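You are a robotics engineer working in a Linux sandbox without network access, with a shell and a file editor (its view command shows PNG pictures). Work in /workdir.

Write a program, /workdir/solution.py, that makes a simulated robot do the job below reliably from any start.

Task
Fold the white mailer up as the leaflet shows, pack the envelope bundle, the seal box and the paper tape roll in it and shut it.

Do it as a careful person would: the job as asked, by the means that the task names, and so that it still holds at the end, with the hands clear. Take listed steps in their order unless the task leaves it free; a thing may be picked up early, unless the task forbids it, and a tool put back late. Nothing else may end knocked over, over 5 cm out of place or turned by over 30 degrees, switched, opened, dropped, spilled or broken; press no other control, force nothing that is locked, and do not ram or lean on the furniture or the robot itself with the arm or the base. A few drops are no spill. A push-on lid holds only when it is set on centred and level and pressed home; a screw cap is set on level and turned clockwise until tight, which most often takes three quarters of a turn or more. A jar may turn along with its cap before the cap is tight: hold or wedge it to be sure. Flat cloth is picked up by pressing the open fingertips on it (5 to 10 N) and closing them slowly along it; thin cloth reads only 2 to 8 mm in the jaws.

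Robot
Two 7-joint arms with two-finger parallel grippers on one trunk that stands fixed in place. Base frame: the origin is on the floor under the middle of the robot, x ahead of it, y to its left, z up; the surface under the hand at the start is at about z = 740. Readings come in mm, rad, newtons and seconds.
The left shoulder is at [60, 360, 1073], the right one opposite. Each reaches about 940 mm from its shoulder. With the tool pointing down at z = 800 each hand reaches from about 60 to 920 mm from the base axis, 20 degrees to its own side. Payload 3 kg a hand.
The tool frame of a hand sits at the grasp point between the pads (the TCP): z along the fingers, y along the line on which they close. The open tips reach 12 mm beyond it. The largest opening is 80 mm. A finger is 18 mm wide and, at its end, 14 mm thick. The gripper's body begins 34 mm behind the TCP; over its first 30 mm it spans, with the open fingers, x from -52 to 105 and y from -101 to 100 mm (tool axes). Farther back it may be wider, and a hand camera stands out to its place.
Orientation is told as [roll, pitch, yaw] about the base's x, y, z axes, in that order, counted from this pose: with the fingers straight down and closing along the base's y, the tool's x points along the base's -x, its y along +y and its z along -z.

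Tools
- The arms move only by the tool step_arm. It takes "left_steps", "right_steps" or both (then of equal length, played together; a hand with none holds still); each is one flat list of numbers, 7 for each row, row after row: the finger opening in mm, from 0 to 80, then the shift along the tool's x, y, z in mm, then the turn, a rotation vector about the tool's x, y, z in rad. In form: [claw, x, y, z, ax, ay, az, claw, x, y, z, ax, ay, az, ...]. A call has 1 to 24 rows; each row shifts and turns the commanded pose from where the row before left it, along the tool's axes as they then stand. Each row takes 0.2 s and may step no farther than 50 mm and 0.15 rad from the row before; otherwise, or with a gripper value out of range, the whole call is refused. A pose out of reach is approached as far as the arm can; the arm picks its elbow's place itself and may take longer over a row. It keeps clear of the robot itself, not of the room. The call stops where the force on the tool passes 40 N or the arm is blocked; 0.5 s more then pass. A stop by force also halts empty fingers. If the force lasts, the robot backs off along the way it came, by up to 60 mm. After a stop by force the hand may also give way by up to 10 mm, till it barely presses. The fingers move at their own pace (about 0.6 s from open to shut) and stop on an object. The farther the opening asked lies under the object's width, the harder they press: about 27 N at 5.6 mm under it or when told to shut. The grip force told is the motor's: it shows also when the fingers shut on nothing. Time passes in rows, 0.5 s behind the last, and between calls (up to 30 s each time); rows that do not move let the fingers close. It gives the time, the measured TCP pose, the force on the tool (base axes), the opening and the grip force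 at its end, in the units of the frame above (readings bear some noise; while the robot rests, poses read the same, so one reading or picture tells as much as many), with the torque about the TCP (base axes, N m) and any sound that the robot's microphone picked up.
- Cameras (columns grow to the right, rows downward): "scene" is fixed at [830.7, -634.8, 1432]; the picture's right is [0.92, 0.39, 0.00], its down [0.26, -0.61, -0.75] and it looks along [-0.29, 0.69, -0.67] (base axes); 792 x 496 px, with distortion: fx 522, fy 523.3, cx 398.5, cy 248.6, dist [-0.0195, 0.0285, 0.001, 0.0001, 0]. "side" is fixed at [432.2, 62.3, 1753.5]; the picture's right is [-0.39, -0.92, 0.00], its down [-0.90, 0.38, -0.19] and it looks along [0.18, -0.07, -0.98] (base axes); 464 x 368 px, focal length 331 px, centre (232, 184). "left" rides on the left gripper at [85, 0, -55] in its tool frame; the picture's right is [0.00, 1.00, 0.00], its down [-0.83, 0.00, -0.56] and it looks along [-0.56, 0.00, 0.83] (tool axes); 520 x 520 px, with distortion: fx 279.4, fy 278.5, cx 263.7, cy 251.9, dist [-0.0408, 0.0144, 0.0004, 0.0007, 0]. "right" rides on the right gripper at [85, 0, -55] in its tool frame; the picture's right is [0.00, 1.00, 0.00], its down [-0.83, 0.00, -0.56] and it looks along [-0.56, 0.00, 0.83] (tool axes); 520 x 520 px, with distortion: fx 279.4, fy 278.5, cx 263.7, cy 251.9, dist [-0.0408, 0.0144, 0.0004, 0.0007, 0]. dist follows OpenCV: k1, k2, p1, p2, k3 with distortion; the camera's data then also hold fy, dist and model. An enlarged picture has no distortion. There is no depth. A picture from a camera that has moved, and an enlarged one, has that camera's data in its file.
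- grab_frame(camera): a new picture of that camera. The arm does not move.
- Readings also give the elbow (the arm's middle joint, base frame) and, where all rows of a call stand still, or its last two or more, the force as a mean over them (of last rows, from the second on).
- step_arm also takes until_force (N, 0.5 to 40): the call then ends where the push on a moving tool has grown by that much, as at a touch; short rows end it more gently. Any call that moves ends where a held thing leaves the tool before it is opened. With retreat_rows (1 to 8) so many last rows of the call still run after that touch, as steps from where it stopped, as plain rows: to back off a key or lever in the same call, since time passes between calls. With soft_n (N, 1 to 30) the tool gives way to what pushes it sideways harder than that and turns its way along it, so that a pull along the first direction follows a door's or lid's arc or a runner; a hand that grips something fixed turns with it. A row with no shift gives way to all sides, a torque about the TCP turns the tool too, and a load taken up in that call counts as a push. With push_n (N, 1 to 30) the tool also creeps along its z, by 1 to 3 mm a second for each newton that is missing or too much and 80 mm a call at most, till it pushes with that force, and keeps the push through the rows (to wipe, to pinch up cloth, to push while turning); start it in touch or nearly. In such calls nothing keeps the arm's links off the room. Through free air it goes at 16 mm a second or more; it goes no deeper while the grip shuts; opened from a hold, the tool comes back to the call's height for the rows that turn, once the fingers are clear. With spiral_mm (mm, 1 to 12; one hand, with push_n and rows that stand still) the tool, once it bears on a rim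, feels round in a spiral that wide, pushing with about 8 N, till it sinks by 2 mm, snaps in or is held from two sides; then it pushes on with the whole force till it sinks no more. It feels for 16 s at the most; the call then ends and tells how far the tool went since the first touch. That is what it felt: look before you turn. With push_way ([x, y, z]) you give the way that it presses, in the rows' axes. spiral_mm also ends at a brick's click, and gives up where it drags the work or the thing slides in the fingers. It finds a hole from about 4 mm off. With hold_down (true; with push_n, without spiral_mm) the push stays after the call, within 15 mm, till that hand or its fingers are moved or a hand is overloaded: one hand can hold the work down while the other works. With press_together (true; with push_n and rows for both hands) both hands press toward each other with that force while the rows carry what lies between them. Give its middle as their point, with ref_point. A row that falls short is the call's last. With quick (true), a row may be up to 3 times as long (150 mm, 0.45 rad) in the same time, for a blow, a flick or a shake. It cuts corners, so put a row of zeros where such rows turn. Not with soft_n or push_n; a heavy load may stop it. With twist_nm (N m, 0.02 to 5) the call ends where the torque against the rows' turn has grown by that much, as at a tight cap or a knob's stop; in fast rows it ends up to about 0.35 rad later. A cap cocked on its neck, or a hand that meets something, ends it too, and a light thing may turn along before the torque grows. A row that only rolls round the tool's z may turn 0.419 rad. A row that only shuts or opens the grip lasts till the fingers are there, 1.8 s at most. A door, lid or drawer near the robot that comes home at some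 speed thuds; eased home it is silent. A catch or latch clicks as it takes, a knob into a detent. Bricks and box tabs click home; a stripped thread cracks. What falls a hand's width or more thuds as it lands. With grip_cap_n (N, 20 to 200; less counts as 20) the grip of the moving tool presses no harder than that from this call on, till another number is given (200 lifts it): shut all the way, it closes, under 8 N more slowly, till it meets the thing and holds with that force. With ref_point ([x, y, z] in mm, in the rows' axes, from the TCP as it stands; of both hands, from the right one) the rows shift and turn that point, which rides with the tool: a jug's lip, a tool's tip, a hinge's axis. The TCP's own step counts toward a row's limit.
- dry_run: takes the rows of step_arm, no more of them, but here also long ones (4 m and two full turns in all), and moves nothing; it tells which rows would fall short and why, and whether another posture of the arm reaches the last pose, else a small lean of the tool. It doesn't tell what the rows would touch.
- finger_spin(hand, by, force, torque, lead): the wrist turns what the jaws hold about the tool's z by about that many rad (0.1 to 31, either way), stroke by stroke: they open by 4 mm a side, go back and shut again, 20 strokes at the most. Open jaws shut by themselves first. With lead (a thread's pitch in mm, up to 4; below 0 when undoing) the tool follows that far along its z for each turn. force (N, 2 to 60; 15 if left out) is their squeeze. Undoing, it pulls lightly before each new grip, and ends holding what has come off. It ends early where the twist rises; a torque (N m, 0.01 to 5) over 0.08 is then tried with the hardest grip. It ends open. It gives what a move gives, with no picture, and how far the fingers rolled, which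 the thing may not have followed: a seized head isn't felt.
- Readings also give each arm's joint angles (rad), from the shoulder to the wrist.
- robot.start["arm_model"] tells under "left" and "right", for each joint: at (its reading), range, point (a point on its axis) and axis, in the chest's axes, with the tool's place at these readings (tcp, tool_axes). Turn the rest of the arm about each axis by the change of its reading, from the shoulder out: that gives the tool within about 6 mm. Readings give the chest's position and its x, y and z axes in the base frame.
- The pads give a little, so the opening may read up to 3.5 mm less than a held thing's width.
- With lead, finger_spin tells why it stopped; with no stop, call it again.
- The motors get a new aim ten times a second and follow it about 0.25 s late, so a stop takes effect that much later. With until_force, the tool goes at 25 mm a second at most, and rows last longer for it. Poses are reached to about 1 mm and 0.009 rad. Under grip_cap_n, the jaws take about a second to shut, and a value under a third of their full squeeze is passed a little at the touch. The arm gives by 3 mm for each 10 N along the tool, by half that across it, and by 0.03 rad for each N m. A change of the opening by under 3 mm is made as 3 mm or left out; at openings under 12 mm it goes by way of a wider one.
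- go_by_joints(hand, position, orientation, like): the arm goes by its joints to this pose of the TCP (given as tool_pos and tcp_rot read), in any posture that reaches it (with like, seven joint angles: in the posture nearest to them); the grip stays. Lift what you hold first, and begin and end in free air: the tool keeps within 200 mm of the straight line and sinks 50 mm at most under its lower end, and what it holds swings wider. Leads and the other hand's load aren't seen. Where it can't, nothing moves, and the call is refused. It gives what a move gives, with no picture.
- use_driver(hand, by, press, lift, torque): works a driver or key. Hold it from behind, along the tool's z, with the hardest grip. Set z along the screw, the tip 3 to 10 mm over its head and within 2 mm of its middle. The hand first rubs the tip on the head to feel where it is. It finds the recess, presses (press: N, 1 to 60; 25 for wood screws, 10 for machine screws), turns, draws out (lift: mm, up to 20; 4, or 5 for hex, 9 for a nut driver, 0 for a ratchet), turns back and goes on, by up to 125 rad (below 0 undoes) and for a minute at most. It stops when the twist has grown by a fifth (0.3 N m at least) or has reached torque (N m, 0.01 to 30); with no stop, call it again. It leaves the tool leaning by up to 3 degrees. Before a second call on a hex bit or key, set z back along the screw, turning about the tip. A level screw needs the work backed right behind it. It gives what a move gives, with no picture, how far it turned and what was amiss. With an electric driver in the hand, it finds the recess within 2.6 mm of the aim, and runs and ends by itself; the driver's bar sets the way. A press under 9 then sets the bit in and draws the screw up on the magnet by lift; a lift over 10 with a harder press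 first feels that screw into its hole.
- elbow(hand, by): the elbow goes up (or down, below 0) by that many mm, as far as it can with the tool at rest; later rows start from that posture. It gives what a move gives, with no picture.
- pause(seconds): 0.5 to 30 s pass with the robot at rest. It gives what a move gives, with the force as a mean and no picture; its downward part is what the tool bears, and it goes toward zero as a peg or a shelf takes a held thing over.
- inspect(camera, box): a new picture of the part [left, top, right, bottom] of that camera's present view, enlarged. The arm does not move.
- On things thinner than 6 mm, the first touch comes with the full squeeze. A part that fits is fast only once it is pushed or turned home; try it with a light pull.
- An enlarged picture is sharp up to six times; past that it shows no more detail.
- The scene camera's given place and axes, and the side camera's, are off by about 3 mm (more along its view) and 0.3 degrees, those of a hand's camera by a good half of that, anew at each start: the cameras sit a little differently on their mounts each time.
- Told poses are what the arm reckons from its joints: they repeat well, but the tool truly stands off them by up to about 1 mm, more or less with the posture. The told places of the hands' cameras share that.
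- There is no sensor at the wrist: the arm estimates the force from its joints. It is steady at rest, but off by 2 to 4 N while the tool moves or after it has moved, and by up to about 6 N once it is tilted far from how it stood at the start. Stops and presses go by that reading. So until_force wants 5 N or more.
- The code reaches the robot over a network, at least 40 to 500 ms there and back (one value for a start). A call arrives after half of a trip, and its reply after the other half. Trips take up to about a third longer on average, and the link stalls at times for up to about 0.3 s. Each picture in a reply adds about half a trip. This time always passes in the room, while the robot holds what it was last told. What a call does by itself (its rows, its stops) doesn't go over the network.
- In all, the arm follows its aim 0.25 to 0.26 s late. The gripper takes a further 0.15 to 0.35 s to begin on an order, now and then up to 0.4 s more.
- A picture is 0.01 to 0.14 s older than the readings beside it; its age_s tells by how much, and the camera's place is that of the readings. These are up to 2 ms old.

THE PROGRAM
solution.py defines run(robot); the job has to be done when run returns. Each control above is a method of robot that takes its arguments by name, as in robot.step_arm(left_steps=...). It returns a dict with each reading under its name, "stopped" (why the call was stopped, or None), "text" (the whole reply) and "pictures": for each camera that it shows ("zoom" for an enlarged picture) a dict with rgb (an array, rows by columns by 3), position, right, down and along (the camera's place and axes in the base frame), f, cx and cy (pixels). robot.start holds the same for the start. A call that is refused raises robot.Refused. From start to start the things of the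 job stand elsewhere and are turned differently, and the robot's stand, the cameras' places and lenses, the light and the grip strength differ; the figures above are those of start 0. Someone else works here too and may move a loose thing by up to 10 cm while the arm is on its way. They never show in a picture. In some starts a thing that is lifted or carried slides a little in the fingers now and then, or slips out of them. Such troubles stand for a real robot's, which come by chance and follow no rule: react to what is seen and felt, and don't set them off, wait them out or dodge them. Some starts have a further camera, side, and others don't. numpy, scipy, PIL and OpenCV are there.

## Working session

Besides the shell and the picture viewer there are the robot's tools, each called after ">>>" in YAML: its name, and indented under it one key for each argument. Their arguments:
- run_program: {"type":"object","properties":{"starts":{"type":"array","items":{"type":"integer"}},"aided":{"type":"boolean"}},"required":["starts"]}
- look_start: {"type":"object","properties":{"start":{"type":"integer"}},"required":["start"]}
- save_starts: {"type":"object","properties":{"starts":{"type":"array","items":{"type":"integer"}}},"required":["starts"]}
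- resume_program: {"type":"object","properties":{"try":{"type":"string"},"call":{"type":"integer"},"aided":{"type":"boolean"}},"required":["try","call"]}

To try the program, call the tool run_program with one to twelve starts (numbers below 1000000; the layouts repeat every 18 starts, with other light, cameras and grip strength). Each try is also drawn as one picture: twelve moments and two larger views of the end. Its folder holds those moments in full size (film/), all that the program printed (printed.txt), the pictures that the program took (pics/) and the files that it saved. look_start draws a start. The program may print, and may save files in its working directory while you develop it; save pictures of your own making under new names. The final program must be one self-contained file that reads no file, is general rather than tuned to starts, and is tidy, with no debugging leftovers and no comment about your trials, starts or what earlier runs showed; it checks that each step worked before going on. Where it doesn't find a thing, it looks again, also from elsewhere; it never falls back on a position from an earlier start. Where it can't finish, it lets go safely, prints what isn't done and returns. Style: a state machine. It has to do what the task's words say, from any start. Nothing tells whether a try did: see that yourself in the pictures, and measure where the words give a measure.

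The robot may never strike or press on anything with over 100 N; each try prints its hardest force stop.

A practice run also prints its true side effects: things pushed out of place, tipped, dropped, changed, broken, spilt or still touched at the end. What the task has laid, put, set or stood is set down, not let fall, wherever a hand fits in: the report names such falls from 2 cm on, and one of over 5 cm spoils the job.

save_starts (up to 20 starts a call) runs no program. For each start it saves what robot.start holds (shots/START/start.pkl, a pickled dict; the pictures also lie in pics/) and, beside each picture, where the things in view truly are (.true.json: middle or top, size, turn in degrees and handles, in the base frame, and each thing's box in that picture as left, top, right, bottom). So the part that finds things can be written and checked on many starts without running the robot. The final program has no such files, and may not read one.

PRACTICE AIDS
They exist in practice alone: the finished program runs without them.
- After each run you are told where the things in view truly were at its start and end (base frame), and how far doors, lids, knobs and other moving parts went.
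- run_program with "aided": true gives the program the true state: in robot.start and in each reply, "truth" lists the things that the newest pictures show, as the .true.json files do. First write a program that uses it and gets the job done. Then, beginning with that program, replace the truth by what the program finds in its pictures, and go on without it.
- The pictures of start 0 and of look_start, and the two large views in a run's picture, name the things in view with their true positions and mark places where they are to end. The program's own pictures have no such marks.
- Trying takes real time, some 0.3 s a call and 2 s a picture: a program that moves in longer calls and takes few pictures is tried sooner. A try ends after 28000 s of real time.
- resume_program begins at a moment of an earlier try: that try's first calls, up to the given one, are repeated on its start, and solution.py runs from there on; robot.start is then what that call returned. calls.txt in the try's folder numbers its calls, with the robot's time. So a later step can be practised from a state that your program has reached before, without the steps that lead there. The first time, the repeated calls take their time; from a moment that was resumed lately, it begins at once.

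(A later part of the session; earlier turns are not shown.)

```bash
cd /workdir && cat src/e_plan.py src/f_job.py
```

```text
# ---------------------------------------------------------------- room to work

SHOULDERS = {'left': vec(60, 360), 'right': vec(60, -360)}
ARM_REACH = 780.0
WALLS_UP = {'front wall': 90, 'back wall': 90}

# The walls are raised with the blank at `flat`, its lid to one side; the rest is done at `upright`, its front wall
# toward the robot. `corners` are where the hands slide it, `parking` where to put the things that are in the way.
Plan = namedtuple('Plan', 'flat upright corners parking')


def footprint(thing, place):
    return place.place([(u, v, 0) for u, v in thing.outline])


def radius_of(thing):
    return np.linalg.norm(thing.outline, axis=1).max()


def patch(frame, u0, u1, v0, v1):
    return frame.place([(u0, v0, 0), (u1, v0, 0), (u1, v1, 0), (u0, v1, 0)])


def overreach(hand, points):
    return np.maximum(0, np.linalg.norm(points[..., :2] - SHOULDERS[hand], axis=-1) - ARM_REACH)


class Table:
    """The table as the first pictures show it: where it is bare, and where something stands that has to stay."""

    def __init__(self, views, blank, places):
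        green = np.any([(greenness(view.sample(MAP_POINTS)) > 0.5) & view.shows(MAP_POINTS) for view in views], 0)
        green = cv2.morphologyEx(np.uint8(green), cv2.MORPH_OPEN, np.ones((3, 3), np.uint8))
        top = cv2.fillPoly(np.zeros_like(green), [cv2.convexHull(cv2.findNonZero(green))], 1) > 0
        loose = distance_to(map_of(blank.outlines())) < 5
        loose |= distance_to(map_of(footprint(thing, place) for thing, place in places.items())) < 12
        self.bare = cv2.morphologyEx(np.uint8(top & (green | loose)), cv2.MORPH_CLOSE, np.ones((5, 5), np.uint8)) > 0
        self.edge = np.median(MAP_POINTS[top.argmax(0), 0, 0][top.any(0)])
        self.to_fixed = distance_to(~self.bare & (MAP_POINTS[..., 0] > self.edge + 10))
        self.to_back = distance_to(~self.bare & (MAP_POINTS[..., 0] > self.edge + 380))

    def back(self, y):
        """How far out the table is bare round this y."""
        blocked = (self.to_back == 0) & (np.abs(MAP_POINTS[..., 1] - y) < 150)
        return MAP_POINTS[..., 0][blocked].min(initial=self.edge + 600)

    def plan(self, blank, places):
        options = [self.weigh(blank, places, y, yaw, far) for y in range(-200, 201, 20) for yaw in (0, 180) for far in HANDS]
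        return min(filter(None, options), key=lambda option: option[0])[1]

    def weigh(self, blank, places, y, yaw, far):
        """The cost and the plan of working round this y, with the blank at `yaw` and the hand `far` in the far corner."""
        lid_way, back = 1 if yaw == 0 else -1, self.back(y)
        flat = about_pivot(vec(max(self.edge + 188, min(back - 240, max(590, self.edge + 195))), y, TABLE), yaw)
        upright = Frame(max(self.edge + 90, min(545, back - 215)), y - lid_way * 20, -90)
        corners = {hand: (lid_way if hand == far else -lid_way, lid_way if hand == 'left' else -lid_way) for hand in HANDS}
        way = slide_way(blank, flat, 30, 8)
        tips = {hand: np.array([in_corner(frame, corners[hand], 7).p for frame in way]) for hand in HANDS}
        if np.min(tips['left'][:, 1] - tips['right'][:, 1]) < 90:
            return None

        walled = blank.folded(WALLS_UP)
        swept = map_of([outline for frame in way for outline in blank.at(frame).outlines()]
                       + [patch(flat.toward(upright, share), -218, 218, -55, 55) for share in np.linspace(0, 1, 12)])
        fingers = map_of([patch(flat, -50, 50, -150, 310), patch(upright, -262, 262, -50, 0)]
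                         + [patch(Frame(*tip[:2], 0), -14, 14, -18, 18) for hand in HANDS for tip in tips[hand]])
        lying = distance_to(map_of(blank.outlines())) < 6
        cost = 0.5 * abs(y) + 0.3 * abs(wrap(yaw - blank.yaw))
        cost += 2 * np.sum((swept & (self.to_fixed < 5) | fingers & (self.to_fixed == 0)) & ~lying)
        cost += sum(10 * overreach(hand, tips[hand]).max() + 500 * (tips[hand][0, 0] < self.edge + 10) for hand in HANDS)
        cost += 10 * overreach(SIDES[lid_way], flat.place((lid_way * 105, -HALF_DEPTH, 0)))

        to_work = distance_to(swept | fingers)
        to_box = distance_to(map_of([patch(upright, -85, 85, -55, 55), patch(upright, -128, 128, 35, 55)]))
        staying = {thing: place for thing, place in places.items() if map_at(to_box, place.origin) > 125
                   and to_work[map_of([footprint(thing, place)])].min(initial=99) > 8}
        parking = {}
        for thing in places:
            if thing not in staying:
                spot, lack = self.parking_spot(thing, places, places | parking, to_work, to_box, upright.origin[1])
                parking[thing] = spot
                cost += 40 + 20 * lack
        return cost, Plan(flat, upright, corners, parking)

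    def parking_spot(self, thing, places, taken, to_work, to_box, middle):
        """The nearest place out of the way, on the thing's own side, and by how many mm it lacks room."""
        points, radius, start = MAP_POINTS[::3, ::3], radius_of(thing), places[thing].origin
        hand = 'left' if start[1] > middle else 'right'
        room = [to_work[::3, ::3] - radius - 14, to_box[::3, ::3] - 135, self.to_fixed[::3, ::3] - radius - 6,
                self.to_back[::3, ::3] - 75, points[..., 0] - self.edge - radius - 6, -overreach(hand, points + 30 * EX),
                (points[..., 1] - middle) * np.sign(start[1] - middle) - 120]
        room += [np.linalg.norm(points - place.origin, axis=-1) - radius - radius_of(other) - 32
                 for other, place in taken.items() if other != thing]
        lack = -np.minimum(np.min(room, 0), 0)
        best = np.unravel_index(np.argmin(20 * lack + 0.1 * np.linalg.norm(points - start, axis=-1)), lack.shape)
        return Frame(*points[best][:2], 0), lack[best]

    def grasp(self, thing, place, hand, others, mailer):
        """The way round to take a thing that keeps the hand's body off what stands tall and its fingers off `others`."""
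        to_others, options = distance_to(map_of(others + mailer.outlines())), []
        to_tall = np.minimum(self.to_back, distance_to(map_of(o for o in mailer.outlines() if o[:, 2].max() > TABLE + 30)) + 5)
        for turn in range(0, 360, 30 if thing.colour == 'blue' else 90):
            frame = Frame(*place.origin[:2], place.yaw + turn)
            width = np.ptp(frame.local(footprint(thing, place))[:, 0])
            body = frame.place([(u, v - thing.reach, 0) for u, v in ((-101, 0), (-60, 0), (60, 0), (101, 0), (0, -108), (0, 35))])
            tips = frame.place([(way * (width / 2 + out), 0, 0) for way in (-1, 1) for out in (13, 27)])
            heading = wrap(frame.yaw - 90 - (150 if hand == 'left' else 210))
            cost = abs(heading) + 200 * (abs(heading) > 85) + 5 * np.sum(np.maximum(0, 30 - map_at(to_tall, body)))
            cost += 20 * np.sum(np.maximum(0, 13 - map_at(to_others, tips))) + 1e4 * (width > 62)
            options.append((cost, Grasp(frame, width, thing.reach)))
        return min(options, key=lambda option: option[0])[1]


# ---------------------------------------------------------------- the job

MIDDLE = vec(600, -50, TABLE)       # of the part of the table that the hands reach
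OTHER = {'left': 'right', 'right': 'left'}
STEPS = {'survey': 'finding the blank and the three things', 'park': 'making room', 'align': 'laying the blank straight',
         'start_lid': 'lifting the lid', 'start_front': 'lifting the front wall', 'raise_back': 'raising the back wall',
         'raise_front': 'raising the front wall', 'turn': 'turning the mailer', 'ears': 'folding the ears in',
         'start_side': 'lifting the sides', 'roll_side': 'locking the sides', 'pack': 'packing the three things',
         'wings': 'folding the wings', 'tuck': 'folding the tuck', 'shut': 'shutting the lid'}


class GiveUp(Exception):
    """A step has failed too often."""


class Job:
    """The state machine. Each state is a method: it checks on the last measurement whether its step is done,
    and names the next state if so; else it acts, and comes up again after a new look."""

    def __init__(self, robot):
        self.arms = Arms(robot)
        self.eyes = Eyes(self.arms)
        self.folder = Folder(self.arms, self.confirm)
        self.packer = Packer(self.arms)
        self.mailer = self.table = self.plan = None
        self.places, self.packed = {}, []
        self.side = 1               # the side being worked: its hand works, the other one holds
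        self.locked = set()
        self.level = 0.0            # of the table beside the side being worked
        self.held = None            # the hand that pinches the front wall, and its grip
        self.pressing = None        # the hand that presses on a rim
        self.carried = None         # the hand that carries a thing, and its grasp
        self.before = None          # after an action, till the next look: the earlier angles of the folds it worked
        self.tries = Counter()

    def run(self, state='survey'):
        try:
            while state != 'done':
                try:
                    if self.before is not None:
                        self.look()
                    state = getattr(self, state)()
                except Trouble as trouble:
                    print(f'While {STEPS[state]}: {trouble}.')
                    self.attempt('getting over a trouble', 14)
                    self.back_off()
            print('The mailer is folded, packed and shut.')
        except GiveUp as reason:
            self.back_off()
            print(f'Given up on {reason}. Not done:', ', '.join(list(STEPS.values())[list(STEPS).index(state):]) + '.')

    def attempt(self, what, limit=4):
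        self.tries[what] += 1
        if self.tries[what] > limit:
            raise GiveUp(what)

    def expect(self, folds):
        """Note what the coming action should do to the mailer; the next look measures it."""
        box, self.mailer = self.mailer, self.mailer.folded(folds)
        swaying = ['back wall', 'lid'] if box.folds['back wall'] > 45 and not self.locked else []
        self.before = {name: box.folds[name] for name in swaying + list(folds)}
        return box

    def begin(self, what, folds, leaning=None):
        """Count the try and get the arms ready; the hand that will lean far to its side keeps its elbow up."""
        self.attempt(what)
        for hand in self.free_hands():
            self.arms.set_elbow(hand, 0 if hand == leaning else ELBOW_OUT)
        return self.expect(folds)

    def free_hands(self):
        return [hand for hand in HANDS if hand != self.pressing and not (self.held and hand == self.held[0])]

    @property
    def worker(self):
        return SIDES[self.side]

    @property
    def holder(self):
        return SIDES[-self.side]

    def panel(self, name):
        return f'{SIDES[self.side]} {name}'

    def fold(self, name):
        return self.mailer.folds[self.panel(name)]

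    # Looking.

    def look(self):
        """Measure the mailer with the hands that are free; if it is not where it was, search for it."""
        hands, bare = self.free_hands(), self.table.bare
        points, earlier = (np.vstack(mailer.outlines()) for mailer in (self.mailer, self.mailer.folded(self.before)))
        moved = np.linalg.norm(points - earlier, axis=1) > 1
        points = np.vstack([points, earlier[moved]])
        middle = np.mean([(part.min(0) + part.max(0)) / 2 for part in (points, points[:len(moved)][moved]) if len(part)], 0)
        for turn in (0, 20, -20):
            heading, slant, distance = (70 - turn, 36, 420) if len(hands) == 2 else (52 - turn, 38, 340)
            self.arms.travel({hand: Eyes.viewpoint(middle, 180 - OUTWARD[hand] * heading, slant, distance) for hand in hands})
            views = [self.eyes.snap(hand, points) for hand in hands]
            mailer = track(views, self.mailer, bare, self.before)
            if support(views, mailer, bare)[1] < SURE:
                views = [self.eyes.snap(hand) for hand in hands]
                mailer = track(views, locate(views, self.mailer, 160, range(-60, 61, 4)), bare, self.before)
            if support(views, mailer, bare)[1] >= SURE:
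                self.mailer, self.before = mailer, None
                return
        raise Trouble('the mailer is not to be seen')

    def confirm(self, box, hands):
        """From close by: is the mailer still where the hands are about to take it?"""
        views = [self.eyes.snap(hand) for hand in hands]
        if support(views, box, self.table.bare, 4)[1] < STILL_THERE:
            self.mailer, self.before = box, {}
            raise Trouble('the mailer has been moved')

    def overviews(self):
        """Pictures of the whole table, each time from a slightly different place."""
        self.attempt('searching the table', 16)
        x, y = ((440, 225), (500, 300), (400, 170))[(self.tries['searching the table'] - 1) % 3]
        self.arms.travel({hand: Pose(vec(x, OUTWARD[hand] * y - 35, TABLE + 380), attitude(180), 80) for hand in HANDS}, 300)
        return [self.eyes.snap(hand) for hand in HANDS]

    def search(self, thing):
        """Find a thing that is not where it was."""
        near = self.places[thing].origin
        hand = self.hand_for(near)
        self.arms.travel({hand: Eyes.viewpoint(near, 180 - OUTWARD[hand] * 30, 18, 340)})
        place = spot_thing([self.eyes.snap(hand)], thing, near, 200)
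        for _ in range(3):
            place = place or spot_thing(self.overviews(), thing, MIDDLE, 480)
        if place is None:
            raise Trouble(f'the {thing.name} is not to be seen')
        return place

    # Holding and letting go.

    def hold(self, grip):
        """Have the holder pinch the front wall; returns whether it did so already."""
        if self.held == (self.holder, grip):
            return True
        if not self.held:
            self.folder.pinch_front(self.begin(f'holding the front wall {grip[0]} mm from its middle', {}), self.holder, grip)
            self.held = self.holder, grip
        else:
            self.let_go()
        return False

    def let_go(self):
        if self.held:
            held, self.held = self.held, None
            self.folder.let_go_front(self.expect({}), *held)
        if self.pressing:
            hand, self.pressing = self.pressing, None
            self.arms.lift_off(hand)

    def stand_aside(self, hands):
        y = self.mailer.origin[1]
        self.arms.travel({hand: Pose(vec(450, y + OUTWARD[hand] * 330, TABLE + 290), attitude(180 - OUTWARD[hand] * 30), 80)
                          for hand in hands})

    def back_off(self):
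        """After a trouble: set down what is carried, open the hands and lift them clear."""
        arms, carried = self.arms, self.carried
        self.held = self.pressing = self.carried = None
        if self.table and self.before is None:
            self.before = {}
        for hand in HANDS:
            arms.sync(hand)
            try:
                if carried and carried[0] == hand:
                    self.packer.lower(hand)
                pose = arms.aim[hand].opened(min(80, arms.measured(hand).opening + 25))
                if pose.p[2] < TABLE + 240:
                    arms.move(hand, pose, pose, pose.shifted(EZ * 10 - pose.R[:, 2] * 50), step=10)
            except Trouble as trouble:
                print(f'While backing off: {trouble}.')

    def hand_for(self, point):
        middle = self.mailer.origin[1] if self.locked else self.plan.upright.origin[1]
        return 'left' if point[1] > middle else 'right'

    def take(self, thing):
        """Pick a thing up, aiming at it anew from close above."""
        others = [footprint(other, place) for other, place in self.places.items() if other not in (thing, *self.packed)]
        for _ in range(4):
            hand = self.hand_for(self.places[thing].origin)
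            aimed = self.table.grasp(thing, self.places[thing], hand, others, self.mailer)
            self.stand_aside([OTHER[hand]])
            self.packer.hover(hand, aimed)
            seen = spot_thing([self.eyes.snap(hand)], thing, aimed.frame.origin, 30)
            self.places[thing] = seen or self.search(thing)
            grasp = self.table.grasp(thing, self.places[thing], hand, others, self.mailer)
            if seen and np.linalg.norm(seen.origin - aimed.frame.origin) < 12 and abs(wrap(grasp.frame.yaw - aimed.frame.yaw)) < 35:
                self.carried = hand, grasp
                self.packer.pick(hand, grasp)
                return hand, grasp
        raise Trouble(f'the {thing.name} does not stay in place')

    # The states.

    def survey(self):
        self.attempt(STEPS['survey'], 10)
        anywhere = np.ones(MAP_POINTS.shape[:2], bool)
        views = self.overviews()
        blank = fit(views, locate(views, Mailer(*MIDDLE[:2], 0), 260, range(0, 360, 5)), anywhere, {}, (10, 5, 3))
        x, y, _ = blank.place(PIVOT)
        self.arms.travel({hand: Pose(vec(x, y + OUTWARD[hand] * 160, TABLE + 310), attitude(180 - OUTWARD[hand] * 90, -15), 80)
                          for hand in HANDS}, 300)
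        views += [self.eyes.snap(hand) for hand in HANDS]
        blank = self.eyes.calibrate(views, blank, anywhere)
        if min(support(pair, blank, anywhere)[1] for pair in (views[:2], views[2:])) < SURE:
            raise Trouble('the blank is not to be seen')
        places = {thing: spot_thing(views[2:], thing, MIDDLE, 480) or spot_thing(views[:2], thing, MIDDLE, 480) for thing in THINGS}
        for thing, place in places.items():
            if place is None:
                raise Trouble(f'the {thing.name} is not to be seen')
        self.mailer, self.places, self.table = blank, places, Table(views, blank, places)
        self.plan = self.table.plan(blank, places)
        self.side = 1 if self.plan.flat.yaw else -1
        return 'park' if self.plan.parking else 'align'

    def park(self):
        self.attempt(STEPS['park'], 7)
        thing, spot = next(iter(self.plan.parking.items()))
        hand, grasp = self.take(thing)
        self.packer.put_down(hand, grasp, Frame(*spot.origin[:2], 90 - OUTWARD[hand] * 30 + 180))
        self.carried = None
        return 'survey'

    def align(self):
        x, y, _ = np.abs(self.mailer.origin - self.plan.flat.origin)
        if x < 10 and y < 20 and abs(wrap(self.mailer.yaw - self.plan.flat.yaw)) < 4:
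            return 'start_lid'
        blank = self.begin(STEPS['align'], {})
        self.mailer = blank.at(self.plan.flat)
        self.folder.slide(blank, self.plan.flat, self.plan.corners)
        return 'align'

    def start_lid(self):
        if self.mailer.height('tuck') > 5:
            return 'start_front'
        self.folder.start_lid(self.begin(STEPS['start_lid'], {'back wall': 0, 'lid': 4}), self.holder, self.worker)
        return 'start_lid'

    def start_front(self):
        if self.mailer.height('front wall') > 9:
            return 'raise_back'
        self.folder.start_front(self.begin(STEPS['start_front'], {'front wall': 17}), self.worker, self.holder, self.side)
        return 'start_front'

    def raise_back(self):
        if self.mailer.folds['back wall'] > 82:
            return 'raise_front'
        box = self.begin(STEPS['raise_back'], {'back wall': 91, 'lid': 9, 'right back ear': -19, 'left back ear': -19})
        self.folder.raise_back(box, self.holder, self.worker, self.side)
        return 'raise_back'

    def raise_front(self):
        if self.mailer.folds['front wall'] > 75:
            return 'turn'
        box = self.begin(STEPS['raise_front'], {'front wall': 86, 'right front ear': -8, 'left front ear': -8})
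        self.folder.raise_front(box, self.worker, self.holder, self.side)
        return 'raise_front'

    def turn(self):
        goal, grip = self.plan.upright, end_grip(-self.side)
        if np.linalg.norm(self.mailer.origin - goal.origin) < 20 and abs(wrap(self.mailer.yaw - goal.yaw)) < 8:
            return 'ears'
        self.attempt(STEPS['turn'])
        self.hold(grip)
        box = self.expect({})
        self.mailer = box.at(goal)
        self.folder.carry(box, goal, self.holder, grip)
        return 'turn'

    def ears(self):
        for name, way, rest in (('front ear', FRONT_EAR_WAY, 92), ('back ear', BACK_EAR_WAY, 85)):
            if self.fold(name) < 72:
                if self.hold(end_grip(-self.side)):
                    box = self.begin('folding the ' + self.panel(name), {self.panel(name): rest})
                    self.folder.fold_ear(box, self.worker, self.side, way)
                return 'ears'
        return 'start_side'

    def start_side(self):
        if self.mailer.height(self.panel('inner wall')) > 3.5:
            return 'roll_side'
        if self.hold(end_grip(-self.side)):
            box = self.begin('lifting the ' + self.panel('side'), {self.panel('outer wall'): 0.5, self.panel('rim'): 5})
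            self.level = self.folder.start_side(box, self.worker, self.side)
        return 'start_side'

    def roll_side(self):
        if self.fold('outer wall') > 84 and self.side in self.locked:
            self.side = -self.side
            return 'ears' if len(self.locked) < 2 else 'pack'
        if self.hold(end_grip(-self.side)):
            box = self.begin('locking the ' + self.panel('side'), {self.panel(name): 90 for name in ('outer wall', 'rim', 'inner wall')})
            self.mailer = self.mailer.folded({'back wall': 89, 'front wall': 89, self.panel('back ear'): 90, self.panel('front ear'): 90})
            self.folder.roll_side(box, self.worker, self.side, self.level)
            if self.folder.lock_side(box, self.worker, self.side):
                self.locked.add(self.side)
            self.folder.leave_side(box, self.worker, self.side)
        return 'roll_side'

    def pack(self):
        if len(self.packed) == len(THINGS):
            return 'wings'
        if self.held:
            self.let_go()
            return 'pack'
        thing, height = THINGS[len(self.packed)], CARD + sum(thing.height for thing in self.packed)
        self.attempt('packing the ' + thing.name, 5)
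        for hand in HANDS:
            self.arms.set_elbow(hand, ELBOW_OUT)
        hand, grasp = self.take(thing)
        box, side = self.expect({}), -OUTWARD[hand]
        self.packer.bring(hand, grasp, box, side)
        self.packer.lay(hand, grasp, box, side, height)
        self.carried = None
        self.arms.travel({hand: Eyes.viewpoint(box.origin, 180 - OUTWARD[hand] * 20, 8, 340)})
        view = self.eyes.snap(hand, patch(box, -90, 90, -60, 60))
        if spot_thing([view], thing, box.origin, 45, height):
            self.packed.append(thing)
        return 'pack'

    def wings(self):
        if self.fold('wing') > 80:
            self.side = -self.side
            if self.fold('wing') <= 80:
                return 'wings'
            self.side = 1 if self.mailer.origin[1] < 0 else -1
            return 'tuck'
        if self.hold(middle_grip(-self.side)):
            box = self.begin('folding the ' + self.panel('wing'), {self.panel('wing'): 97}, self.worker)
            self.folder.fold_wing(box, self.worker, self.side)
        return 'wings'

    def press_rim(self):
        """Have the holder press on its rim; returns whether it did so already."""
        if self.pressing:
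            return True
        if self.held:
            self.let_go()
        else:
            self.folder.hold_rim(self.begin('holding the rim', {}, self.holder), self.holder, -self.side)
            self.pressing = self.holder
        return False

    def tuck(self):
        if self.mailer.folds['tuck'] > 45:
            return 'shut'
        if self.press_rim():
            box = self.begin(STEPS['tuck'], {'lid': -11, 'tuck': 60})
            self.folder.bend_tuck(box, self.worker, self.side, box.folds['lid'])
        return 'tuck'

    def shut(self):
        if self.mailer.folds['lid'] > 85:
            self.stand_aside(HANDS)
            return 'done'
        if self.press_rim():
            box = self.begin(STEPS['shut'], {'lid': 90, 'tuck': 90})
            self.folder.shut_lid(box, self.worker, self.side, box.folds['lid'], box.folds['tuck'])
            self.let_go()
        return 'shut'


def run(robot):
    Job(robot).run()
```

```bash
cd /workdir && cat src/z_dev.py; cat dev/B dev/P dev/res.py dev/mk2.sh; ls runs | tail -8
```

```text
# ======== DEV
import builtins, pickle, sys, zlib, base64, time
np.set_printoptions(precision=1,suppress=True,linewidth=200)
_log=open('log.txt','w'); _rec=open('rec.pkl','wb')
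def log(*a): builtins.print(*a,file=_log,flush=True)
def print(*a): builtins.print(*a); log('PRINT',*a)
def rec(kind,**k): pickle.dump((kind,_N[0],k),_rec); _rec.flush()
_call=Arms.call; _N=[0]; _CAM={}; VERB=[True]; OVERRIDE=[False]; _TR={}; _FRESH={}; _POS={}; STOP_AT=[None]
def tname(n): return n.replace('white mailer ','').replace('tuck flap','tuck').replace('wall top','rim').replace('lid wing','wing')
def truth(r):
    return {tname(t['name']):t for t in r.get('truth',[]) or []}
def abbr(n): return ('G' if 'gusset' in n else '')+''.join(w[0] for w in n.split())
def tline(r):
    T=truth(r); m=T.get('white mailer')
    return f"{m and (m['centre'][:2],m['yaw'],m['tilt'])} "+' '.join(f"{abbr(n)}={t['now']:.0f}" for n,t in sorted(T.items()) if 'now' in t and abs(t['now'])>1.5)
def _dcall(self,name,**k):
    _N[0]+=1
    try: r=_call(self,name,**k)
    except Trouble as e:
        log('REFUSED',e); raise
    T=truth(r); _TR.update(T); _FRESH.update(T)
    for n in ['white mailer']+[t.name for t in THINGS]:
        if n in T:
            c=vec(*T[n]['centre'],T[n]['yaw'],T[n]['tilt'])
            if n in _POS and n!='white mailer' and np.abs(c-_POS[n]).max()>2.5: log(f'   ~ {n} {c}')
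            if n not in _POS or np.abs(c-_POS[n]).max()>2.5: _POS[n]=c
    if name=='go_by_joints': log(f"[{_N[0]}] {r['time_s']:.0f}s go_by_joints",k['hand'],vec(*k['like']),vec(*r[k['hand']+'_joint angles']),r['stopped'] or '')
    if 'left_tool_pos' in r and name in('step_arm','pause') and VERB[0]:
        f=sys._getframe(1); names=[]
        while f:
            if type(f.f_locals.get('self')).__name__ not in('Arms','NoneType') and f.f_code.co_name not in('<lambda>','<dictcomp>','<listcomp>'): names.append(f'{f.f_code.co_name}:{f.f_lineno}')
            f=f.f_back
        hs=[h for h in HANDS if h+'_steps' in k]
        rec('joints',at=names[0] if names else '',hs=hs,**{h:(r[h+'_joint angles'],r[h+'_elbow'],r[h+'_tool_pos'],r[h+'_tcp_rot']) for h in HANDS})
        log(f"[{_N[0]}] {r['time_s']:.0f}s {names[0] if names else ''} "+' '.join(f"{h[0].upper()}{vec(*r[h+'_tool_pos']).round().astype(int)}F{vec(*r[h+'_wrist_force']).round().astype(int)}o{r[h+'_opening']:.0f}" for h in hs),'|',tline(r),('STOP '+r['stopped'][:110]) if r['stopped'] and 'as much as was asked' not in r['stopped'] else '',[l for l in r['text'].split('\n') if 'click' in l or 'thud' in l or 'sound' in l] or '')
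    return r
Arms.call=_dcall
def mt(m): return (*map(float,m.origin[:2]),float(m.yaw),{k:float(v) for k,v in m.folds.items()})
def vt(v): return ({k:x for k,x in v.picture.items() if k!='rgb'},(v.picture['rgb'].shape,int(v.picture['rgb'].sum())),v.hand,{k:tuple(p) for k,p in v.hands.items()},v.green,v.err)
_vinit=View.__init__; _mount=View.mount
def _dv(self,picture,hand,hands,green): self.green=green; _vinit(self,picture,hand,hands,green)
def _dm(self,e): self.err=np.array(e); _mount(self,e)
View.__init__=_dv; View.mount=_dm
def tmailer(m):
    t=_FRESH.get('white mailer')
    if not t: return None
    return Mailer(*t['centre'][:2],t['yaw'],m.folds|{n:_FRESH[n]['now'] for n in PANELS if n in _FRESH and 'now' in _FRESH[n]})
def cmp(m):
    t=tmailer(m)
    if not t: return f'({m.origin[0]:.0f},{m.origin[1]:.0f},{m.yaw:.0f}) '+' '.join(f'{abbr(n)}={a:.0f}' for n,a in m.folds.items() if abs(a)>1.5)
    d=m.origin-t.origin
    return f'd=({d[0]:.1f},{d[1]:.1f},{wrap(m.yaw-t.yaw):.1f}) '+' '.join(f"{abbr(n)}={a:.0f}/{t.folds[n]:.0f}"+('!!' if abs(a-t.folds[n])>8 else '') for n,a in m.folds.items() if abs(a-t.folds[n])>2.5)
_track=track
def track(views,mailer,bare,changed):
    t0=time.process_time(); m=_track(views,mailer,bare,changed); t=tmailer(m)
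    log(f'  TRACK {[abbr(n) for n in changed]} share={support(views,m,bare)[1]:.2f} {time.process_time()-t0:.1f}s',cmp(m))
    rec('track',views=[vt(v) for v in views],prior=mt(mailer),changed=dict(changed),truth=t and mt(t),got=mt(m),seen=list(_FRESH))
    return t if OVERRIDE[0] and t else m
_confirm=Job.confirm
def _dconfirm(self,box,hands):
    _FRESH.clear(); views=[]; snap=self.eyes.snap
    self.eyes.snap=lambda *a: views.append(snap(*a)) or views[-1]
    try: _confirm(self,box,hands)
    except Trouble:
        t=tmailer(box)
        if not(OVERRIDE[0] and t and np.linalg.norm(t.origin-box.origin)<5): raise
        log('  (confirm overridden)')
    finally:
        del self.eyes.snap; t=tmailer(box)
        log(f'  CONFIRM share={support(views,box,self.table.bare,4)[1]:.2f}',cmp(box)); rec('confirm',views=[vt(v) for v in views],prior=mt(box),truth=t and mt(t))
Job.confirm=_dconfirm
_look=Job.look
def _dlook(self,*a):
    _FRESH.clear(); return _look(self,*a)
Job.look=_dlook
_spot=spot_thing
def spot_thing(views,thing,near,radius,base=0.0):
    p=_spot(views,thing,near,radius,base); t=_TR.get(thing.name)
    log(f'  SPOT {thing.colour} r={radius} base={base:.0f}',p and (p.origin[:2].round(1),round(float(p.yaw))),t and (t['centre'],t['yaw'],t['tilt']))
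    rec('spot',views=[vt(v) for v in views],thing=thing.name,near=near,radius=radius,base=base,truth=t)
    return p
def _wrap_state(name):
    f=getattr(Job,name)
    def g(self):
        if name==STOP_AT[0]: raise SystemExit
        d={k:v for k,v in self.__dict__.items() if k not in('arms','eyes','folder','packer','table','mailer','plan','places','packed','carried')}
        fr=lambda f:(*map(float,f.origin[:2]),float(f.yaw))
        if self.table:
            d['_']=dict(mailer=mt(self.mailer),plan=(fr(self.plan.flat),fr(self.plan.upright),self.plan.corners,{t.name:fr(p) for t,p in self.plan.parking.items()}),places={t.name:fr(p) for t,p in self.places.items()},packed=len(self.packed),table=zlib.compress(pickle.dumps({k:(np.uint8(np.minimum(v,255)) if k.startswith('to_') else v) for k,v in self.table.__dict__.items()})),errors=self.eyes.errors,green=self.eyes.green,aim={h:tuple(p) for h,p in self.arms.aim.items()})
        rec('state',name=name,job=d); log(f'STATE {name} @{_N[0]} side={self.side} held={self.held} t={self.arms.reply["time_s"]:.0f}')
        r=f(self)
        if name=='survey': log('  SURVEY',cmp(self.mailer),'flat',fr(self.plan.flat),'up',fr(self.plan.upright),self.plan.corners,{t.colour:fr(p) for t,p in self.plan.parking.items()})
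        return r
    setattr(Job,name,g)
for _n in STEPS: _wrap_state(_n)
def restore(job,blob,n):
    d=pickle.loads(base64.b64decode(blob)); e=d.pop('_'); job.__dict__.update(d); by={t.name:t for t in THINGS}; _N[0]=n
    job.mailer=Mailer(*e['mailer']); p=e['plan']; job.plan=Plan(Frame(*p[0]),Frame(*p[1]),p[2],{by[k]:Frame(*v) for k,v in p[3].items()})
    job.places={by[k]:Frame(*v) for k,v in e['places'].items()}; job.packed=list(THINGS[:e['packed']])
    job.table=Table.__new__(Table); job.table.__dict__.update({k:(np.float32(v) if k.startswith('to_') else v) for k,v in pickle.loads(zlib.decompress(e['table'])).items()})
    job.eyes.errors,job.eyes.green=e['errors'],e['green']; job.arms.aim={h:Pose(*p) for h,p in e['aim'].items()}
def look(A,p,w=130,cam='scene'):
    c=_CAM.get(cam) or A.call('grab_frame',camera=cam)['pictures'][cam]; _CAM[cam]=c; d=np.asarray(p)-c['position']; z=d@c['along']
    u,v=c['cx']+c['f']*d@c['right']/z,c['cy']+c['f']*d@c['down']/z; k=c['f']*w/z
    return A.call('inspect',camera=cam,box=[u-k,v-k*.63,u+k,v+k*.63])
#!/bin/sh
# brief log of a run dir
grep -v '^\[\|^   ~\|^STATE' /workdir/runs/$1*/log.txt -h | sed -E 's/array\(//; s/ +/ /g' | cut -c1-${2:-150}
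#!/bin/sh
# part of a log: dev/P run fromcall tocall
awk -v a=$2 -v b=$3 '/^\[[0-9]+\]/{n=substr($1,2,length($1)-2)+0} n>=a&&n<=b' /workdir/runs/$1*/log.txt | grep -v 'feel_table\|look:\|stand_aside' | sed -E 's/ (bw|fw|[lr]fe|[lr]be|[lr]iw|[lr]ow|[lr]r)=(8[7-9]|9[0-2])\b//g; s/\.0\b//g; s/ +/ /g' | cut -c1-${4:-200}
# usage: res.py RUNDIR CALL [extra python] -> builds solution.py that restores the job at that call
import sys,pickle,base64,os
d,n=sys.argv[1],int(sys.argv[2]); f=open(f'/workdir/runs/{d}/rec.pkl','rb')
while True:
    kind,N,k=pickle.load(f)
    if kind=='state' and N==n: break
open('/workdir/dev/_res.py','w').write(f"{' '.join(sys.argv[3:])}\ndef run(robot):\n    job=Job(robot); restore(job,{base64.b64encode(pickle.dumps(k['job']))!r},{n}); job.run({k['name']!r})\n")
os.system('/workdir/dev/mk2.sh dev/_res.py'); print(k['name'])
#!/bin/sh
cd /workdir; cat src/[a-y]_*.py src/z_dev.py "$@" > solution.py; python3 -c "import ast;ast.parse(open('/workdir/solution.py').read())"
045_start3
045_start6
046_start0
047_start1
048_start0
049_start0
050_start1
050_start3
```

```bash
cd /workdir && grep -v '^\[\|^   ~' runs/050_start1/log.txt | sed -E 's/array\(//; s/ +/ /g; s/held=//' | cut -c1-150
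```

```text
STATE survey @0 side=1 None t=0
 SPOT brown r=480 base=0 ([527.7, 137.8]), 49) ([528.0, 138.0, 748.0], 48.0, 0)
 SPOT red r=480 base=0 ([696.9, 149.7]), 173) ([698.0, 150.0, 748.0], -8.0, 0)
 SPOT blue r=480 base=0 ([ 697. , -406.2]), 0) ([697.0, -407.0, 748.0], 1.0, 0)
 SURVEY d=(-0.1,0.1,0.1) flat (643.0, -37.0, 180.0) up (545.0, -60.0, -90.0) {'left': (1, -1), 'right': (-1, 1)} {'brown': (794.0, 204.0, 0.0), 'red':
STATE park @8 side=1 None t=9
 SPOT brown r=30 base=0 ([526.3, 138.8]), 49) ([528.0, 138.0, 748.0], 48.0, 0)
STATE survey @22 side=1 None t=42
 SPOT brown r=480 base=0 ([794. , 202.6]), 60) ([796.0, 203.0, 748.0], 60.0, 0)
 SPOT red r=480 base=0 ([697. , 149.5]), 172) ([698.0, 150.0, 748.0], -8.0, 0)
 SPOT blue r=480 base=0 ([ 696.4, -406.2]), 0) ([697.0, -407.0, 748.0], 1.0, 0)
 SURVEY d=(-0.0,0.0,0.0) flat (643.0, -37.0, 180.0) up (545.0, -60.0, -90.0) {'left': (1, -1), 'right': (-1, 1)} {'red': (674.0, 210.0, 0.0)}
STATE park @30 side=1 None t=53
 SPOT red r=30 base=0 ([695. , 149.9]), 172) ([698.0, 150.0, 748.0], -8.0, 0)
STATE survey @44 side=1 None t=85
 SPOT brown r=480 base=0 ([793.7, 203.9]), 60) ([796.0, 203.0, 748.0], 60.0, 0)
 SPOT red r=480 base=0 ([676.1, 208.5]), 149) ([677.0, 208.0, 748.0], -30.0, 0)
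 SPOT blue r=480 base=0 ([ 697.4, -405.5]), 0) ([697.0, -407.0, 748.0], 1.0, 0)
 SURVEY d=(0.1,0.6,0.2) flat (643.0, -17.0, 180.0) up (545.0, -40.0, -90.0) {'left': (1, -1), 'right': (-1, 1)} {}
STATE align @52 side=1 None t=96
 CONFIRM share=0.92 d=(0.1,0.6,0.2) 
 TRACK [] share=0.87 0.2s d=(-0.9,-0.3,-0.1) 
STATE align @74 side=1 None t=142
STATE start_lid @74 side=1 None t=142
 CONFIRM share=0.93 d=(0.0,0.0,0.0) 
 TRACK ['bw', 'l'] share=0.85 1.2s d=(-0.4,1.3,-0.2) rr=4/0
STATE start_lid @92 side=1 None t=167
STATE start_front @92 side=1 None t=167
 CONFIRM share=0.94 d=(0.0,0.0,0.0) 
 TRACK ['fw'] share=0.83 0.5s d=(2.1,0.7,-0.1) 
STATE start_front @109 side=1 None t=191
STATE raise_back @109 side=1 None t=191
 CONFIRM share=0.83 d=(0.0,0.0,0.0) rr=4/0
 TRACK ['bw', 'l', 'rbe', 'lbe'] share=0.75 4.1s d=(-1.2,0.3,-0.0) fw=20/16 row=3/0
STATE raise_back @132 side=1 None t=251
STATE raise_front @132 side=1 None t=251
 CONFIRM share=0.81 d=(0.0,0.0,0.0) low=3/0
 TRACK ['bw', 'l', 'fw', 'rfe', 'lfe'] share=0.85 2.8s d=(1.6,0.6,0.3) rr=3/-0 lfe=-3/-1
STATE raise_front @151 side=1 None t=298
STATE turn @151 side=1 None t=298
 CONFIRM share=0.87 d=(0.0,0.0,0.0) 
 TRACK ['bw', 'l'] share=0.87 0.9s d=(3.2,1.1,0.2) 
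 TRACK ['bw', 'l'] share=0.47 0.8s d=(3.0,-28.1,-0.0) bw=97/84!! l=-7/10!!
 TRACK ['bw', 'l'] share=0.90 0.9s d=(3.7,0.2,0.3) 
 TRACK ['bw', 'l'] share=0.87 0.8s d=(3.8,0.3,0.3) 
 TRACK ['bw', 'l'] share=0.87 0.9s d=(1.4,0.3,0.4) 
STATE turn @168 side=1 ('left', (-54, 20)) t=331
STATE ears @168 side=1 ('left', (-54, 20)) t=331
 TRACK ['bw', 'l', 'rfe'] share=0.90 1.2s d=(3.5,-0.0,0.2) low=9/0!!
 TRACK ['bw', 'l', 'rfe'] share=0.82 1.0s d=(3.5,0.1,0.2) 
 TRACK ['bw', 'l', 'rfe'] share=0.88 1.1s d=(4.3,0.2,0.3) 
 TRACK ['bw', 'l', 'rfe'] share=0.85 1.0s d=(4.3,0.2,0.2) 
 TRACK ['bw', 'l', 'rfe'] share=0.86 1.1s d=(1.3,1.0,0.4) low=14/0!!
STATE ears @185 side=1 ('left', (-54, 20)) t=366
 TRACK ['bw', 'l', 'rbe'] share=0.92 1.1s d=(3.5,-0.0,-0.0) low=6/0
STATE ears @194 side=1 ('left', (-54, 20)) t=390
STATE start_side @194 side=1 ('left', (-54, 20)) t=390
 TRACK ['bw', 'l', 'row', 'rr'] share=0.91 1.1s d=(2.7,0.2,0.1) low=5/0
STATE start_side @205 side=1 ('left', (-54, 20)) t=411
STATE roll_side @205 side=1 ('left', (-54, 20)) t=411
PRINT While locking the sides: a hand is blocked.
 TRACK ['bw', 'l', 'row', 'rr', 'riw'] share=0.67 4.8s d=(-1.3,-1.4,0.1) fw=88/85 rfe=94/89 rbe=87/84 rr=-11/5!!
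STATE roll_side @213 side=1 None t=429
 CONFIRM share=0.87 d=(0.0,0.0,0.0) 
 TRACK ['bw', 'l'] share=0.90 0.9s d=(2.9,0.6,0.3) 
 TRACK ['bw', 'l'] share=0.85 0.8s d=(2.9,0.7,0.3) 
 TRACK ['bw', 'l'] share=0.92 0.8s d=(3.4,0.7,0.2) 
 TRACK ['bw', 'l'] share=0.85 0.8s d=(3.4,0.8,0.2) 
 TRACK ['bw', 'l'] share=0.85 0.9s d=(1.8,0.4,0.4) low=3/0
STATE roll_side @230 side=1 ('left', (-54, 20)) t=458
 TRACK ['bw', 'l', 'row', 'rr', 'riw'] share=0.81 2.0s d=(2.8,0.9,-0.1) rr=95/87!!
STATE roll_side @245 side=1 ('left', (-54, 20)) t=495
STATE ears @245 side=-1 ('left', (-54, 20)) t=495
 TRACK [] share=0.67 0.3s d=(-1.0,0.5,0.3) rfe=84/89
STATE ears @251 side=-1 None t=504
 CONFIRM share=0.96 d=(0.0,0.0,0.0) 
 TRACK [] share=0.90 0.2s d=(-1.2,0.0,0.1) 
STATE ears @259 side=-1 ('right', (54, 20)) t=516
 TRACK ['lfe'] share=0.88 0.5s d=(-1.5,0.1,0.2) 
STATE ears @268 side=-1 ('right', (54, 20)) t=537
 TRACK ['lbe'] share=0.89 0.5s d=(-1.1,0.6,0.2) 
STATE ears @278 side=-1 ('right', (54, 20)) t=561
STATE start_side @278 side=-1 ('right', (54, 20)) t=561
 TRACK ['low', 'lr'] share=0.87 0.4s d=(-1.1,0.8,0.2) 
STATE start_side @289 side=-1 ('right', (54, 20)) t=582
STATE roll_side @289 side=-1 ('right', (54, 20)) t=582
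 TRACK ['low', 'lr', 'liw'] share=0.93 1.5s d=(-1.3,0.6,0.3) 
STATE roll_side @309 side=-1 ('right', (54, 20)) t=627
 TRACK ['low', 'lr', 'liw'] share=0.86 1.4s d=(-1.7,0.6,0.3) liw=87/90
STATE roll_side @325 side=-1 ('right', (54, 20)) t=666
STATE pack @325 side=1 ('right', (54, 20)) t=666
 TRACK [] share=0.57 0.4s d=(2.1,1.0,-0.5) rfe=82/89 lr=97/90
STATE pack @331 side=1 None t=674
 SPOT brown r=30 base=0 ([792.8, 204.2]), 61) ([796.0, 203.0, 748.0], 60.0, 0)
 SPOT brown r=45 base=2 ([551.1, -40.3]), 88) ([553.0, -41.0, 751.0], 88.0, 0)
 TRACK [] share=0.49 0.4s d=(2.5,1.1,-0.9) low=705/90!!
STATE pack @355 side=1 None t=713
 SPOT red r=30 base=0 ([675.1, 208.5]), 151) ([677.0, 208.0, 748.0], -30.0, 0)
 SPOT red r=45 base=19 ([551.1, -40. ]), 0) ([553.0, -40.0, 768.0], -1.0, 0)
 TRACK [] share=0.59 0.4s d=(-1.7,0.8,0.4) t=7/0 rw=3/-0
STATE pack @379 side=1 None t=751
 SPOT blue r=30 base=0 ([ 697.2, -408.5]), 0) ([697.0, -407.0, 748.0], 1.0, 0)
 SPOT blue r=45 base=35 ([552., -44.]), 0) ([551.0, -43.0, 784.0], -34.0, 0)
 TRACK [] share=0.62 0.3s d=(1.2,0.8,-0.6) rfe=83/89
STATE pack @402 side=1 None t=786
STATE wings @402 side=1 None t=786
 CONFIRM share=0.83 d=(0.0,0.0,0.0) 
 TRACK [] share=0.86 0.2s d=(2.5,1.0,0.1) fw=92/89
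STATE wings @411 side=1 ('left', (-40, -12)) t=800
 TRACK ['rw'] share=0.84 0.5s d=(-0.3,1.0,0.6) fw=93/89
STATE wings @422 side=1 ('left', (-40, -12)) t=828
STATE wings @422 side=-1 ('left', (-40, -12)) t=828
 TRACK [] share=0.78 0.3s d=(-0.9,0.9,0.2) 
STATE wings @428 side=-1 None t=836
 CONFIRM share=0.87 d=(0.0,0.0,0.0) 
 TRACK [] share=0.82 0.2s d=(-2.0,0.3,-0.2) 
STATE wings @437 side=-1 ('right', (40, -12)) t=853
 TRACK ['lw'] share=0.78 0.6s d=(-0.9,0.4,-0.0) fw=92/89
STATE wings @448 side=-1 ('right', (40, -12)) t=886
STATE tuck @448 side=1 ('right', (40, -12)) t=886
 TRACK [] share=0.65 0.3s d=(1.8,0.8,-0.6) l=5/8
 TRACK [] share=0.39 0.4s d=(-1.1,-2.9,-0.1) l=12/8 rfe=79/89!! row=92/90 rw=101/98 low=83/90 lw=89/97
 TRACK [] share=0.66 0.3s d=(3.1,0.2,-0.5) rfe=85/89
 TRACK [] share=0.39 0.3s d=(3.2,-0.9,-0.5) t=3/0 low=86/90
 TRACK [] share=0.75 0.3s d=(1.4,0.9,0.9) t=6/0
STATE tuck @466 side=1 None t=905
 CONFIRM share=0.98 d=(0.0,0.0,0.0) lbe=123/89!!
 TRACK [] share=0.71 0.3s d=(2.1,1.0,-0.2) lbe=123/90!!
STATE tuck @474 side=1 None t=916
 TRACK ['l', 't'] share=0.77 0.9s d=(2.8,0.5,-0.3) 
STATE tuck @486 side=1 None t=943
STATE shut @486 side=1 None t=943
 TRACK ['l', 't'] share=0.53 3.8s d=(0.3,0.6,-0.9) l=191/92!! rfe=107/89!! lfe=108/89!!
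STATE shut @502 side=1 None t=977
PRINT The mailer is folded, packed and shut.
```

```bash
cd /workdir && cat dev/vlib.py dev/v6.py; grep -v '^\[\|^   ~' runs/050_start3/log.txt | sed -E 's/array\(//; s/ +/ /g; s/held=//' | cut -c1-150
```

```text
import glob,pickle,time,sys,json
from PIL import Image
exec(''.join(open(f).read() for f in sorted(glob.glob('/workdir/src/[a-y]_*.py'))))
np.set_printoptions(precision=2,suppress=True,linewidth=200)
def mkview(x,green=None):
    tag,h,pic,hands,tr=x[:5]
    return View(pic,h,{k:Pose(*v) for k,v in hands.items()},table_green(pic['rgb']) if green is None else green)
def overlay(view,mailer,bare=None,reach=2,S=2):
    im=cv2.resize(view.picture['rgb'],None,fx=S,fy=S,interpolation=cv2.INTER_CUBIC)
    for o in mailer.outlines():
        p=np.stack(view.pixels(o),-1)*S-.5
        cv2.polylines(im,[(p*16).astype(np.int32)],True,(255,0,255),1,cv2.LINE_AA,4)
    if bare is not None:
        e=find_edges(view,mailer,bare,reach); P=mailer.edges()[0][e.samples]
        for p in np.stack(view.pixels(P),-1)*S: cv2.circle(im,tuple(p.astype(int)),2,(255,255,0),-1)
    return im
def save(ims,cols=2,f='/workdir/pics/m.png',w=None):
    if w: ims=[cv2.resize(i,(w,int(w*i.shape[0]/i.shape[1])),interpolation=cv2.INTER_AREA) for i in ims]
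    H=max(i.shape[0] for i in ims); W=max(i.shape[1] for i in ims); M=np.zeros((H*-(-len(ims)//cols),W*cols,3),np.uint8)
    for k,i in enumerate(ims): M[k//cols*H:k//cols*H+i.shape[0],k%cols*W:k%cols*W+i.shape[1]]=i
    Image.fromarray(M).save(f)
def records(d):
    f=open(f'/workdir/runs/{d}/rec.pkl','rb'); out=[]
    try:
        while True: out.append(pickle.load(f))
    except (EOFError,pickle.UnpicklingError): return out
_PICS={}
def rview(d,v):
    if d not in _PICS:
        _PICS[d]={}
        for f in glob.glob(f'/workdir/runs/{d}/pics/*.png'):
            a=np.array(Image.open(f).convert('RGB')); _PICS[d][a.shape,int(a.sum())]=f
    pic,key,hand,hands,green,err=v
    V=View(dict(pic,rgb=np.array(Image.open(_PICS[d][key]).convert('RGB'))),hand,{k:Pose(*p) for k,p in hands.items()},green); V.mount(err); return V
def rbare(R):
    import zlib
    return [pickle.loads(zlib.decompress(k['job']['_']['table']))['bare'] for kind,n,k in R if kind=='state' and '_' in k['job']][-1]
# re-run track on recorded looks
exec(open('/workdir/dev/vlib.py').read())
def abbr(n): return ''.join(w[0] for w in n.split())
for d in sys.argv[1:]:
    d,_,only=d.partition(':'); R=records(d); bare=rbare(R)
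    for kind,n,k in R:
        if kind=='track' and k['truth'] and (not only or str(n) in only.split(',')):
            V=[rview(d,v) for v in k['views']]; ch=k['changed']; ch=ch if isinstance(ch,dict) else dict.fromkeys(ch,0.)
            t0=time.time(); m=track(V,Mailer(*k['prior']),bare,ch); t=Mailer(*k['truth']); e=m.origin-t.origin
            print(d,n,f'{time.time()-t0:.1f}s sh={support(V,m,bare)[1]:.2f} d=({e[0]:.1f},{e[1]:.1f},{wrap(m.yaw-t.yaw):.1f})',' '.join(f"{abbr(x)}={a:.0f}/{t.folds[x]:.0f}"+('!!' if abs(a-t.folds[x])>8 else '') for x,a in m.folds.items() if x in ch or abs(a-t.folds[x])>2.5))
STATE survey @0 side=1 None t=0
 SPOT brown r=480 base=0 ([722.6, 289.3]), 144) ([720.0, 292.0, 748.0], 150.0, 0)
 SPOT red r=480 base=0 ([466.7, 147.8]), 116) ([467.0, 148.0, 748.0], 116.0, 0)
 SPOT blue r=480 base=0 ([ 522.2, -329.9]), 0) ([523.0, -330.0, 748.0], 87.0, 0)
 SURVEY d=(-0.5,-0.4,0.3) flat (588.0, -43.0, 0.0) up (545.0, -20.0, -90.0) {'left': (1, 1), 'right': (-1, -1)} {'red': (440.0, 240.0, 0.0)}
STATE park @8 side=-1 None t=13
 SPOT red r=30 base=0 ([466.4, 149.3]), 116) ([467.0, 148.0, 748.0], 116.0, 0)
STATE survey @22 side=-1 None t=53
 SPOT brown r=480 base=0 ([722.8, 289. ]), 144) ([720.0, 292.0, 748.0], 150.0, 0)
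 SPOT red r=480 base=0 ([441.9, 238.7]), 150) ([441.0, 239.0, 748.0], 150.0, 0)
 SPOT blue r=480 base=0 ([ 522.5, -329.2]), 0) ([523.0, -330.0, 748.0], 87.0, 0)
 SURVEY d=(-0.5,-0.5,0.2) flat (588.0, -43.0, 0.0) up (545.0, -20.0, -90.0) {'left': (1, 1), 'right': (-1, -1)} {}
STATE align @30 side=-1 None t=66
 CONFIRM share=0.91 d=(-0.5,-0.5,0.2) 
 TRACK [] share=0.91 0.2s d=(-0.2,0.6,0.1) 
STATE align @52 side=-1 None t=123
STATE start_lid @52 side=-1 None t=123
 CONFIRM share=0.94 d=(0.0,0.0,0.0) 
 TRACK ['bw', 'l'] share=0.91 1.5s d=(-0.7,-0.8,0.2) 
STATE start_lid @69 side=-1 None t=155
STATE start_front @69 side=-1 None t=155
 CONFIRM share=0.94 d=(0.0,0.0,0.0) 
 TRACK ['fw'] share=0.90 0.4s d=(-0.7,0.2,-0.1) 
STATE start_front @86 side=-1 None t=188
STATE raise_back @86 side=-1 None t=188
 CONFIRM share=0.86 d=(0.0,0.0,0.0) 
 TRACK ['bw', 'l', 'rbe', 'lbe'] share=0.90 4.0s d=(-0.7,0.6,0.1) lr=4/-0
STATE raise_back @109 side=-1 None t=258
STATE raise_front @109 side=-1 None t=258
 CONFIRM share=0.69 d=(0.0,0.0,0.0) 
 TRACK ['bw', 'l', 'fw', 'rfe', 'lfe'] share=0.82 2.8s d=(-0.0,-0.4,-0.0) t=-1/1
STATE raise_front @128 side=-1 None t=315
STATE turn @128 side=-1 None t=315
 CONFIRM share=0.56 d=(0.0,0.0,0.0) 
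 TRACK ['bw', 'l'] share=0.93 0.8s d=(0.2,-0.9,0.0) 
STATE turn @138 side=-1 ('right', (54, 20)) t=342
STATE ears @138 side=-1 ('right', (54, 20)) t=342
 TRACK ['bw', 'l', 'lfe'] share=0.89 0.9s d=(0.3,-0.8,-0.1) 
STATE ears @147 side=-1 ('right', (54, 20)) t=368
 TRACK ['bw', 'l', 'lbe'] share=0.90 1.2s d=(0.4,-0.3,0.0) 
STATE ears @156 side=-1 ('right', (54, 20)) t=396
STATE start_side @156 side=-1 ('right', (54, 20)) t=396
 TRACK ['bw', 'l', 'low', 'lr'] share=0.91 1.0s d=(0.2,0.2,0.1) 
STATE start_side @167 side=-1 ('right', (54, 20)) t=422
STATE roll_side @167 side=-1 ('right', (54, 20)) t=422
 TRACK ['bw', 'l', 'low', 'lr', 'liw'] share=0.74 2.0s d=(0.3,-0.9,0.3) lr=104/70!! liw=92/107!!
STATE roll_side @186 side=-1 ('right', (54, 20)) t=475
PRINT While locking the sides: a hand is blocked.
 TRACK ['bw', 'l', 'low', 'lr', 'liw'] share=0.66 2.6s d=(-1.8,-0.0,-0.1) t=24/1!! low=86/50!! lr=122/67!! liw=94/7!!
STATE roll_side @200 side=-1 None t=514
 CONFIRM share=0.92 d=(0.0,0.0,0.0) 
 TRACK ['bw', 'l'] share=0.96 0.8s d=(0.9,-0.7,0.2) 
STATE roll_side @208 side=-1 ('right', (54, 20)) t=534
PRINT While locking the sides: a hand is blocked.
 TRACK ['bw', 'l', 'low', 'lr', 'liw'] share=0.75 4.1s d=(-1.1,0.5,-0.2) t=26/1!! lr=56/69!! liw=21/7!!
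STATE roll_side @221 side=-1 None t=570
 CONFIRM share=0.93 d=(0.0,0.0,0.0) 
 TRACK ['bw', 'l'] share=0.95 0.8s d=(0.0,-0.9,0.1) 
STATE roll_side @229 side=-1 ('right', (54, 20)) t=591
PRINT While locking the sides: a hand is blocked.
 TRACK ['bw', 'l', 'low', 'lr', 'liw'] share=0.76 3.7s d=(-0.7,0.9,-0.6) t=20/1!! lr=62/71!! liw=16/7!!
STATE roll_side @242 side=-1 None t=628
 CONFIRM share=0.94 d=(0.0,0.0,0.0) 
 TRACK ['bw', 'l'] share=0.96 0.7s d=(0.4,-0.4,0.3) 
STATE roll_side @251 side=-1 ('right', (54, 20)) t=650
PRINT Given up on locking the left side. Not done: locking the sides, packing the three things, folding the wings, folding the tuck, shutting the lid.
```

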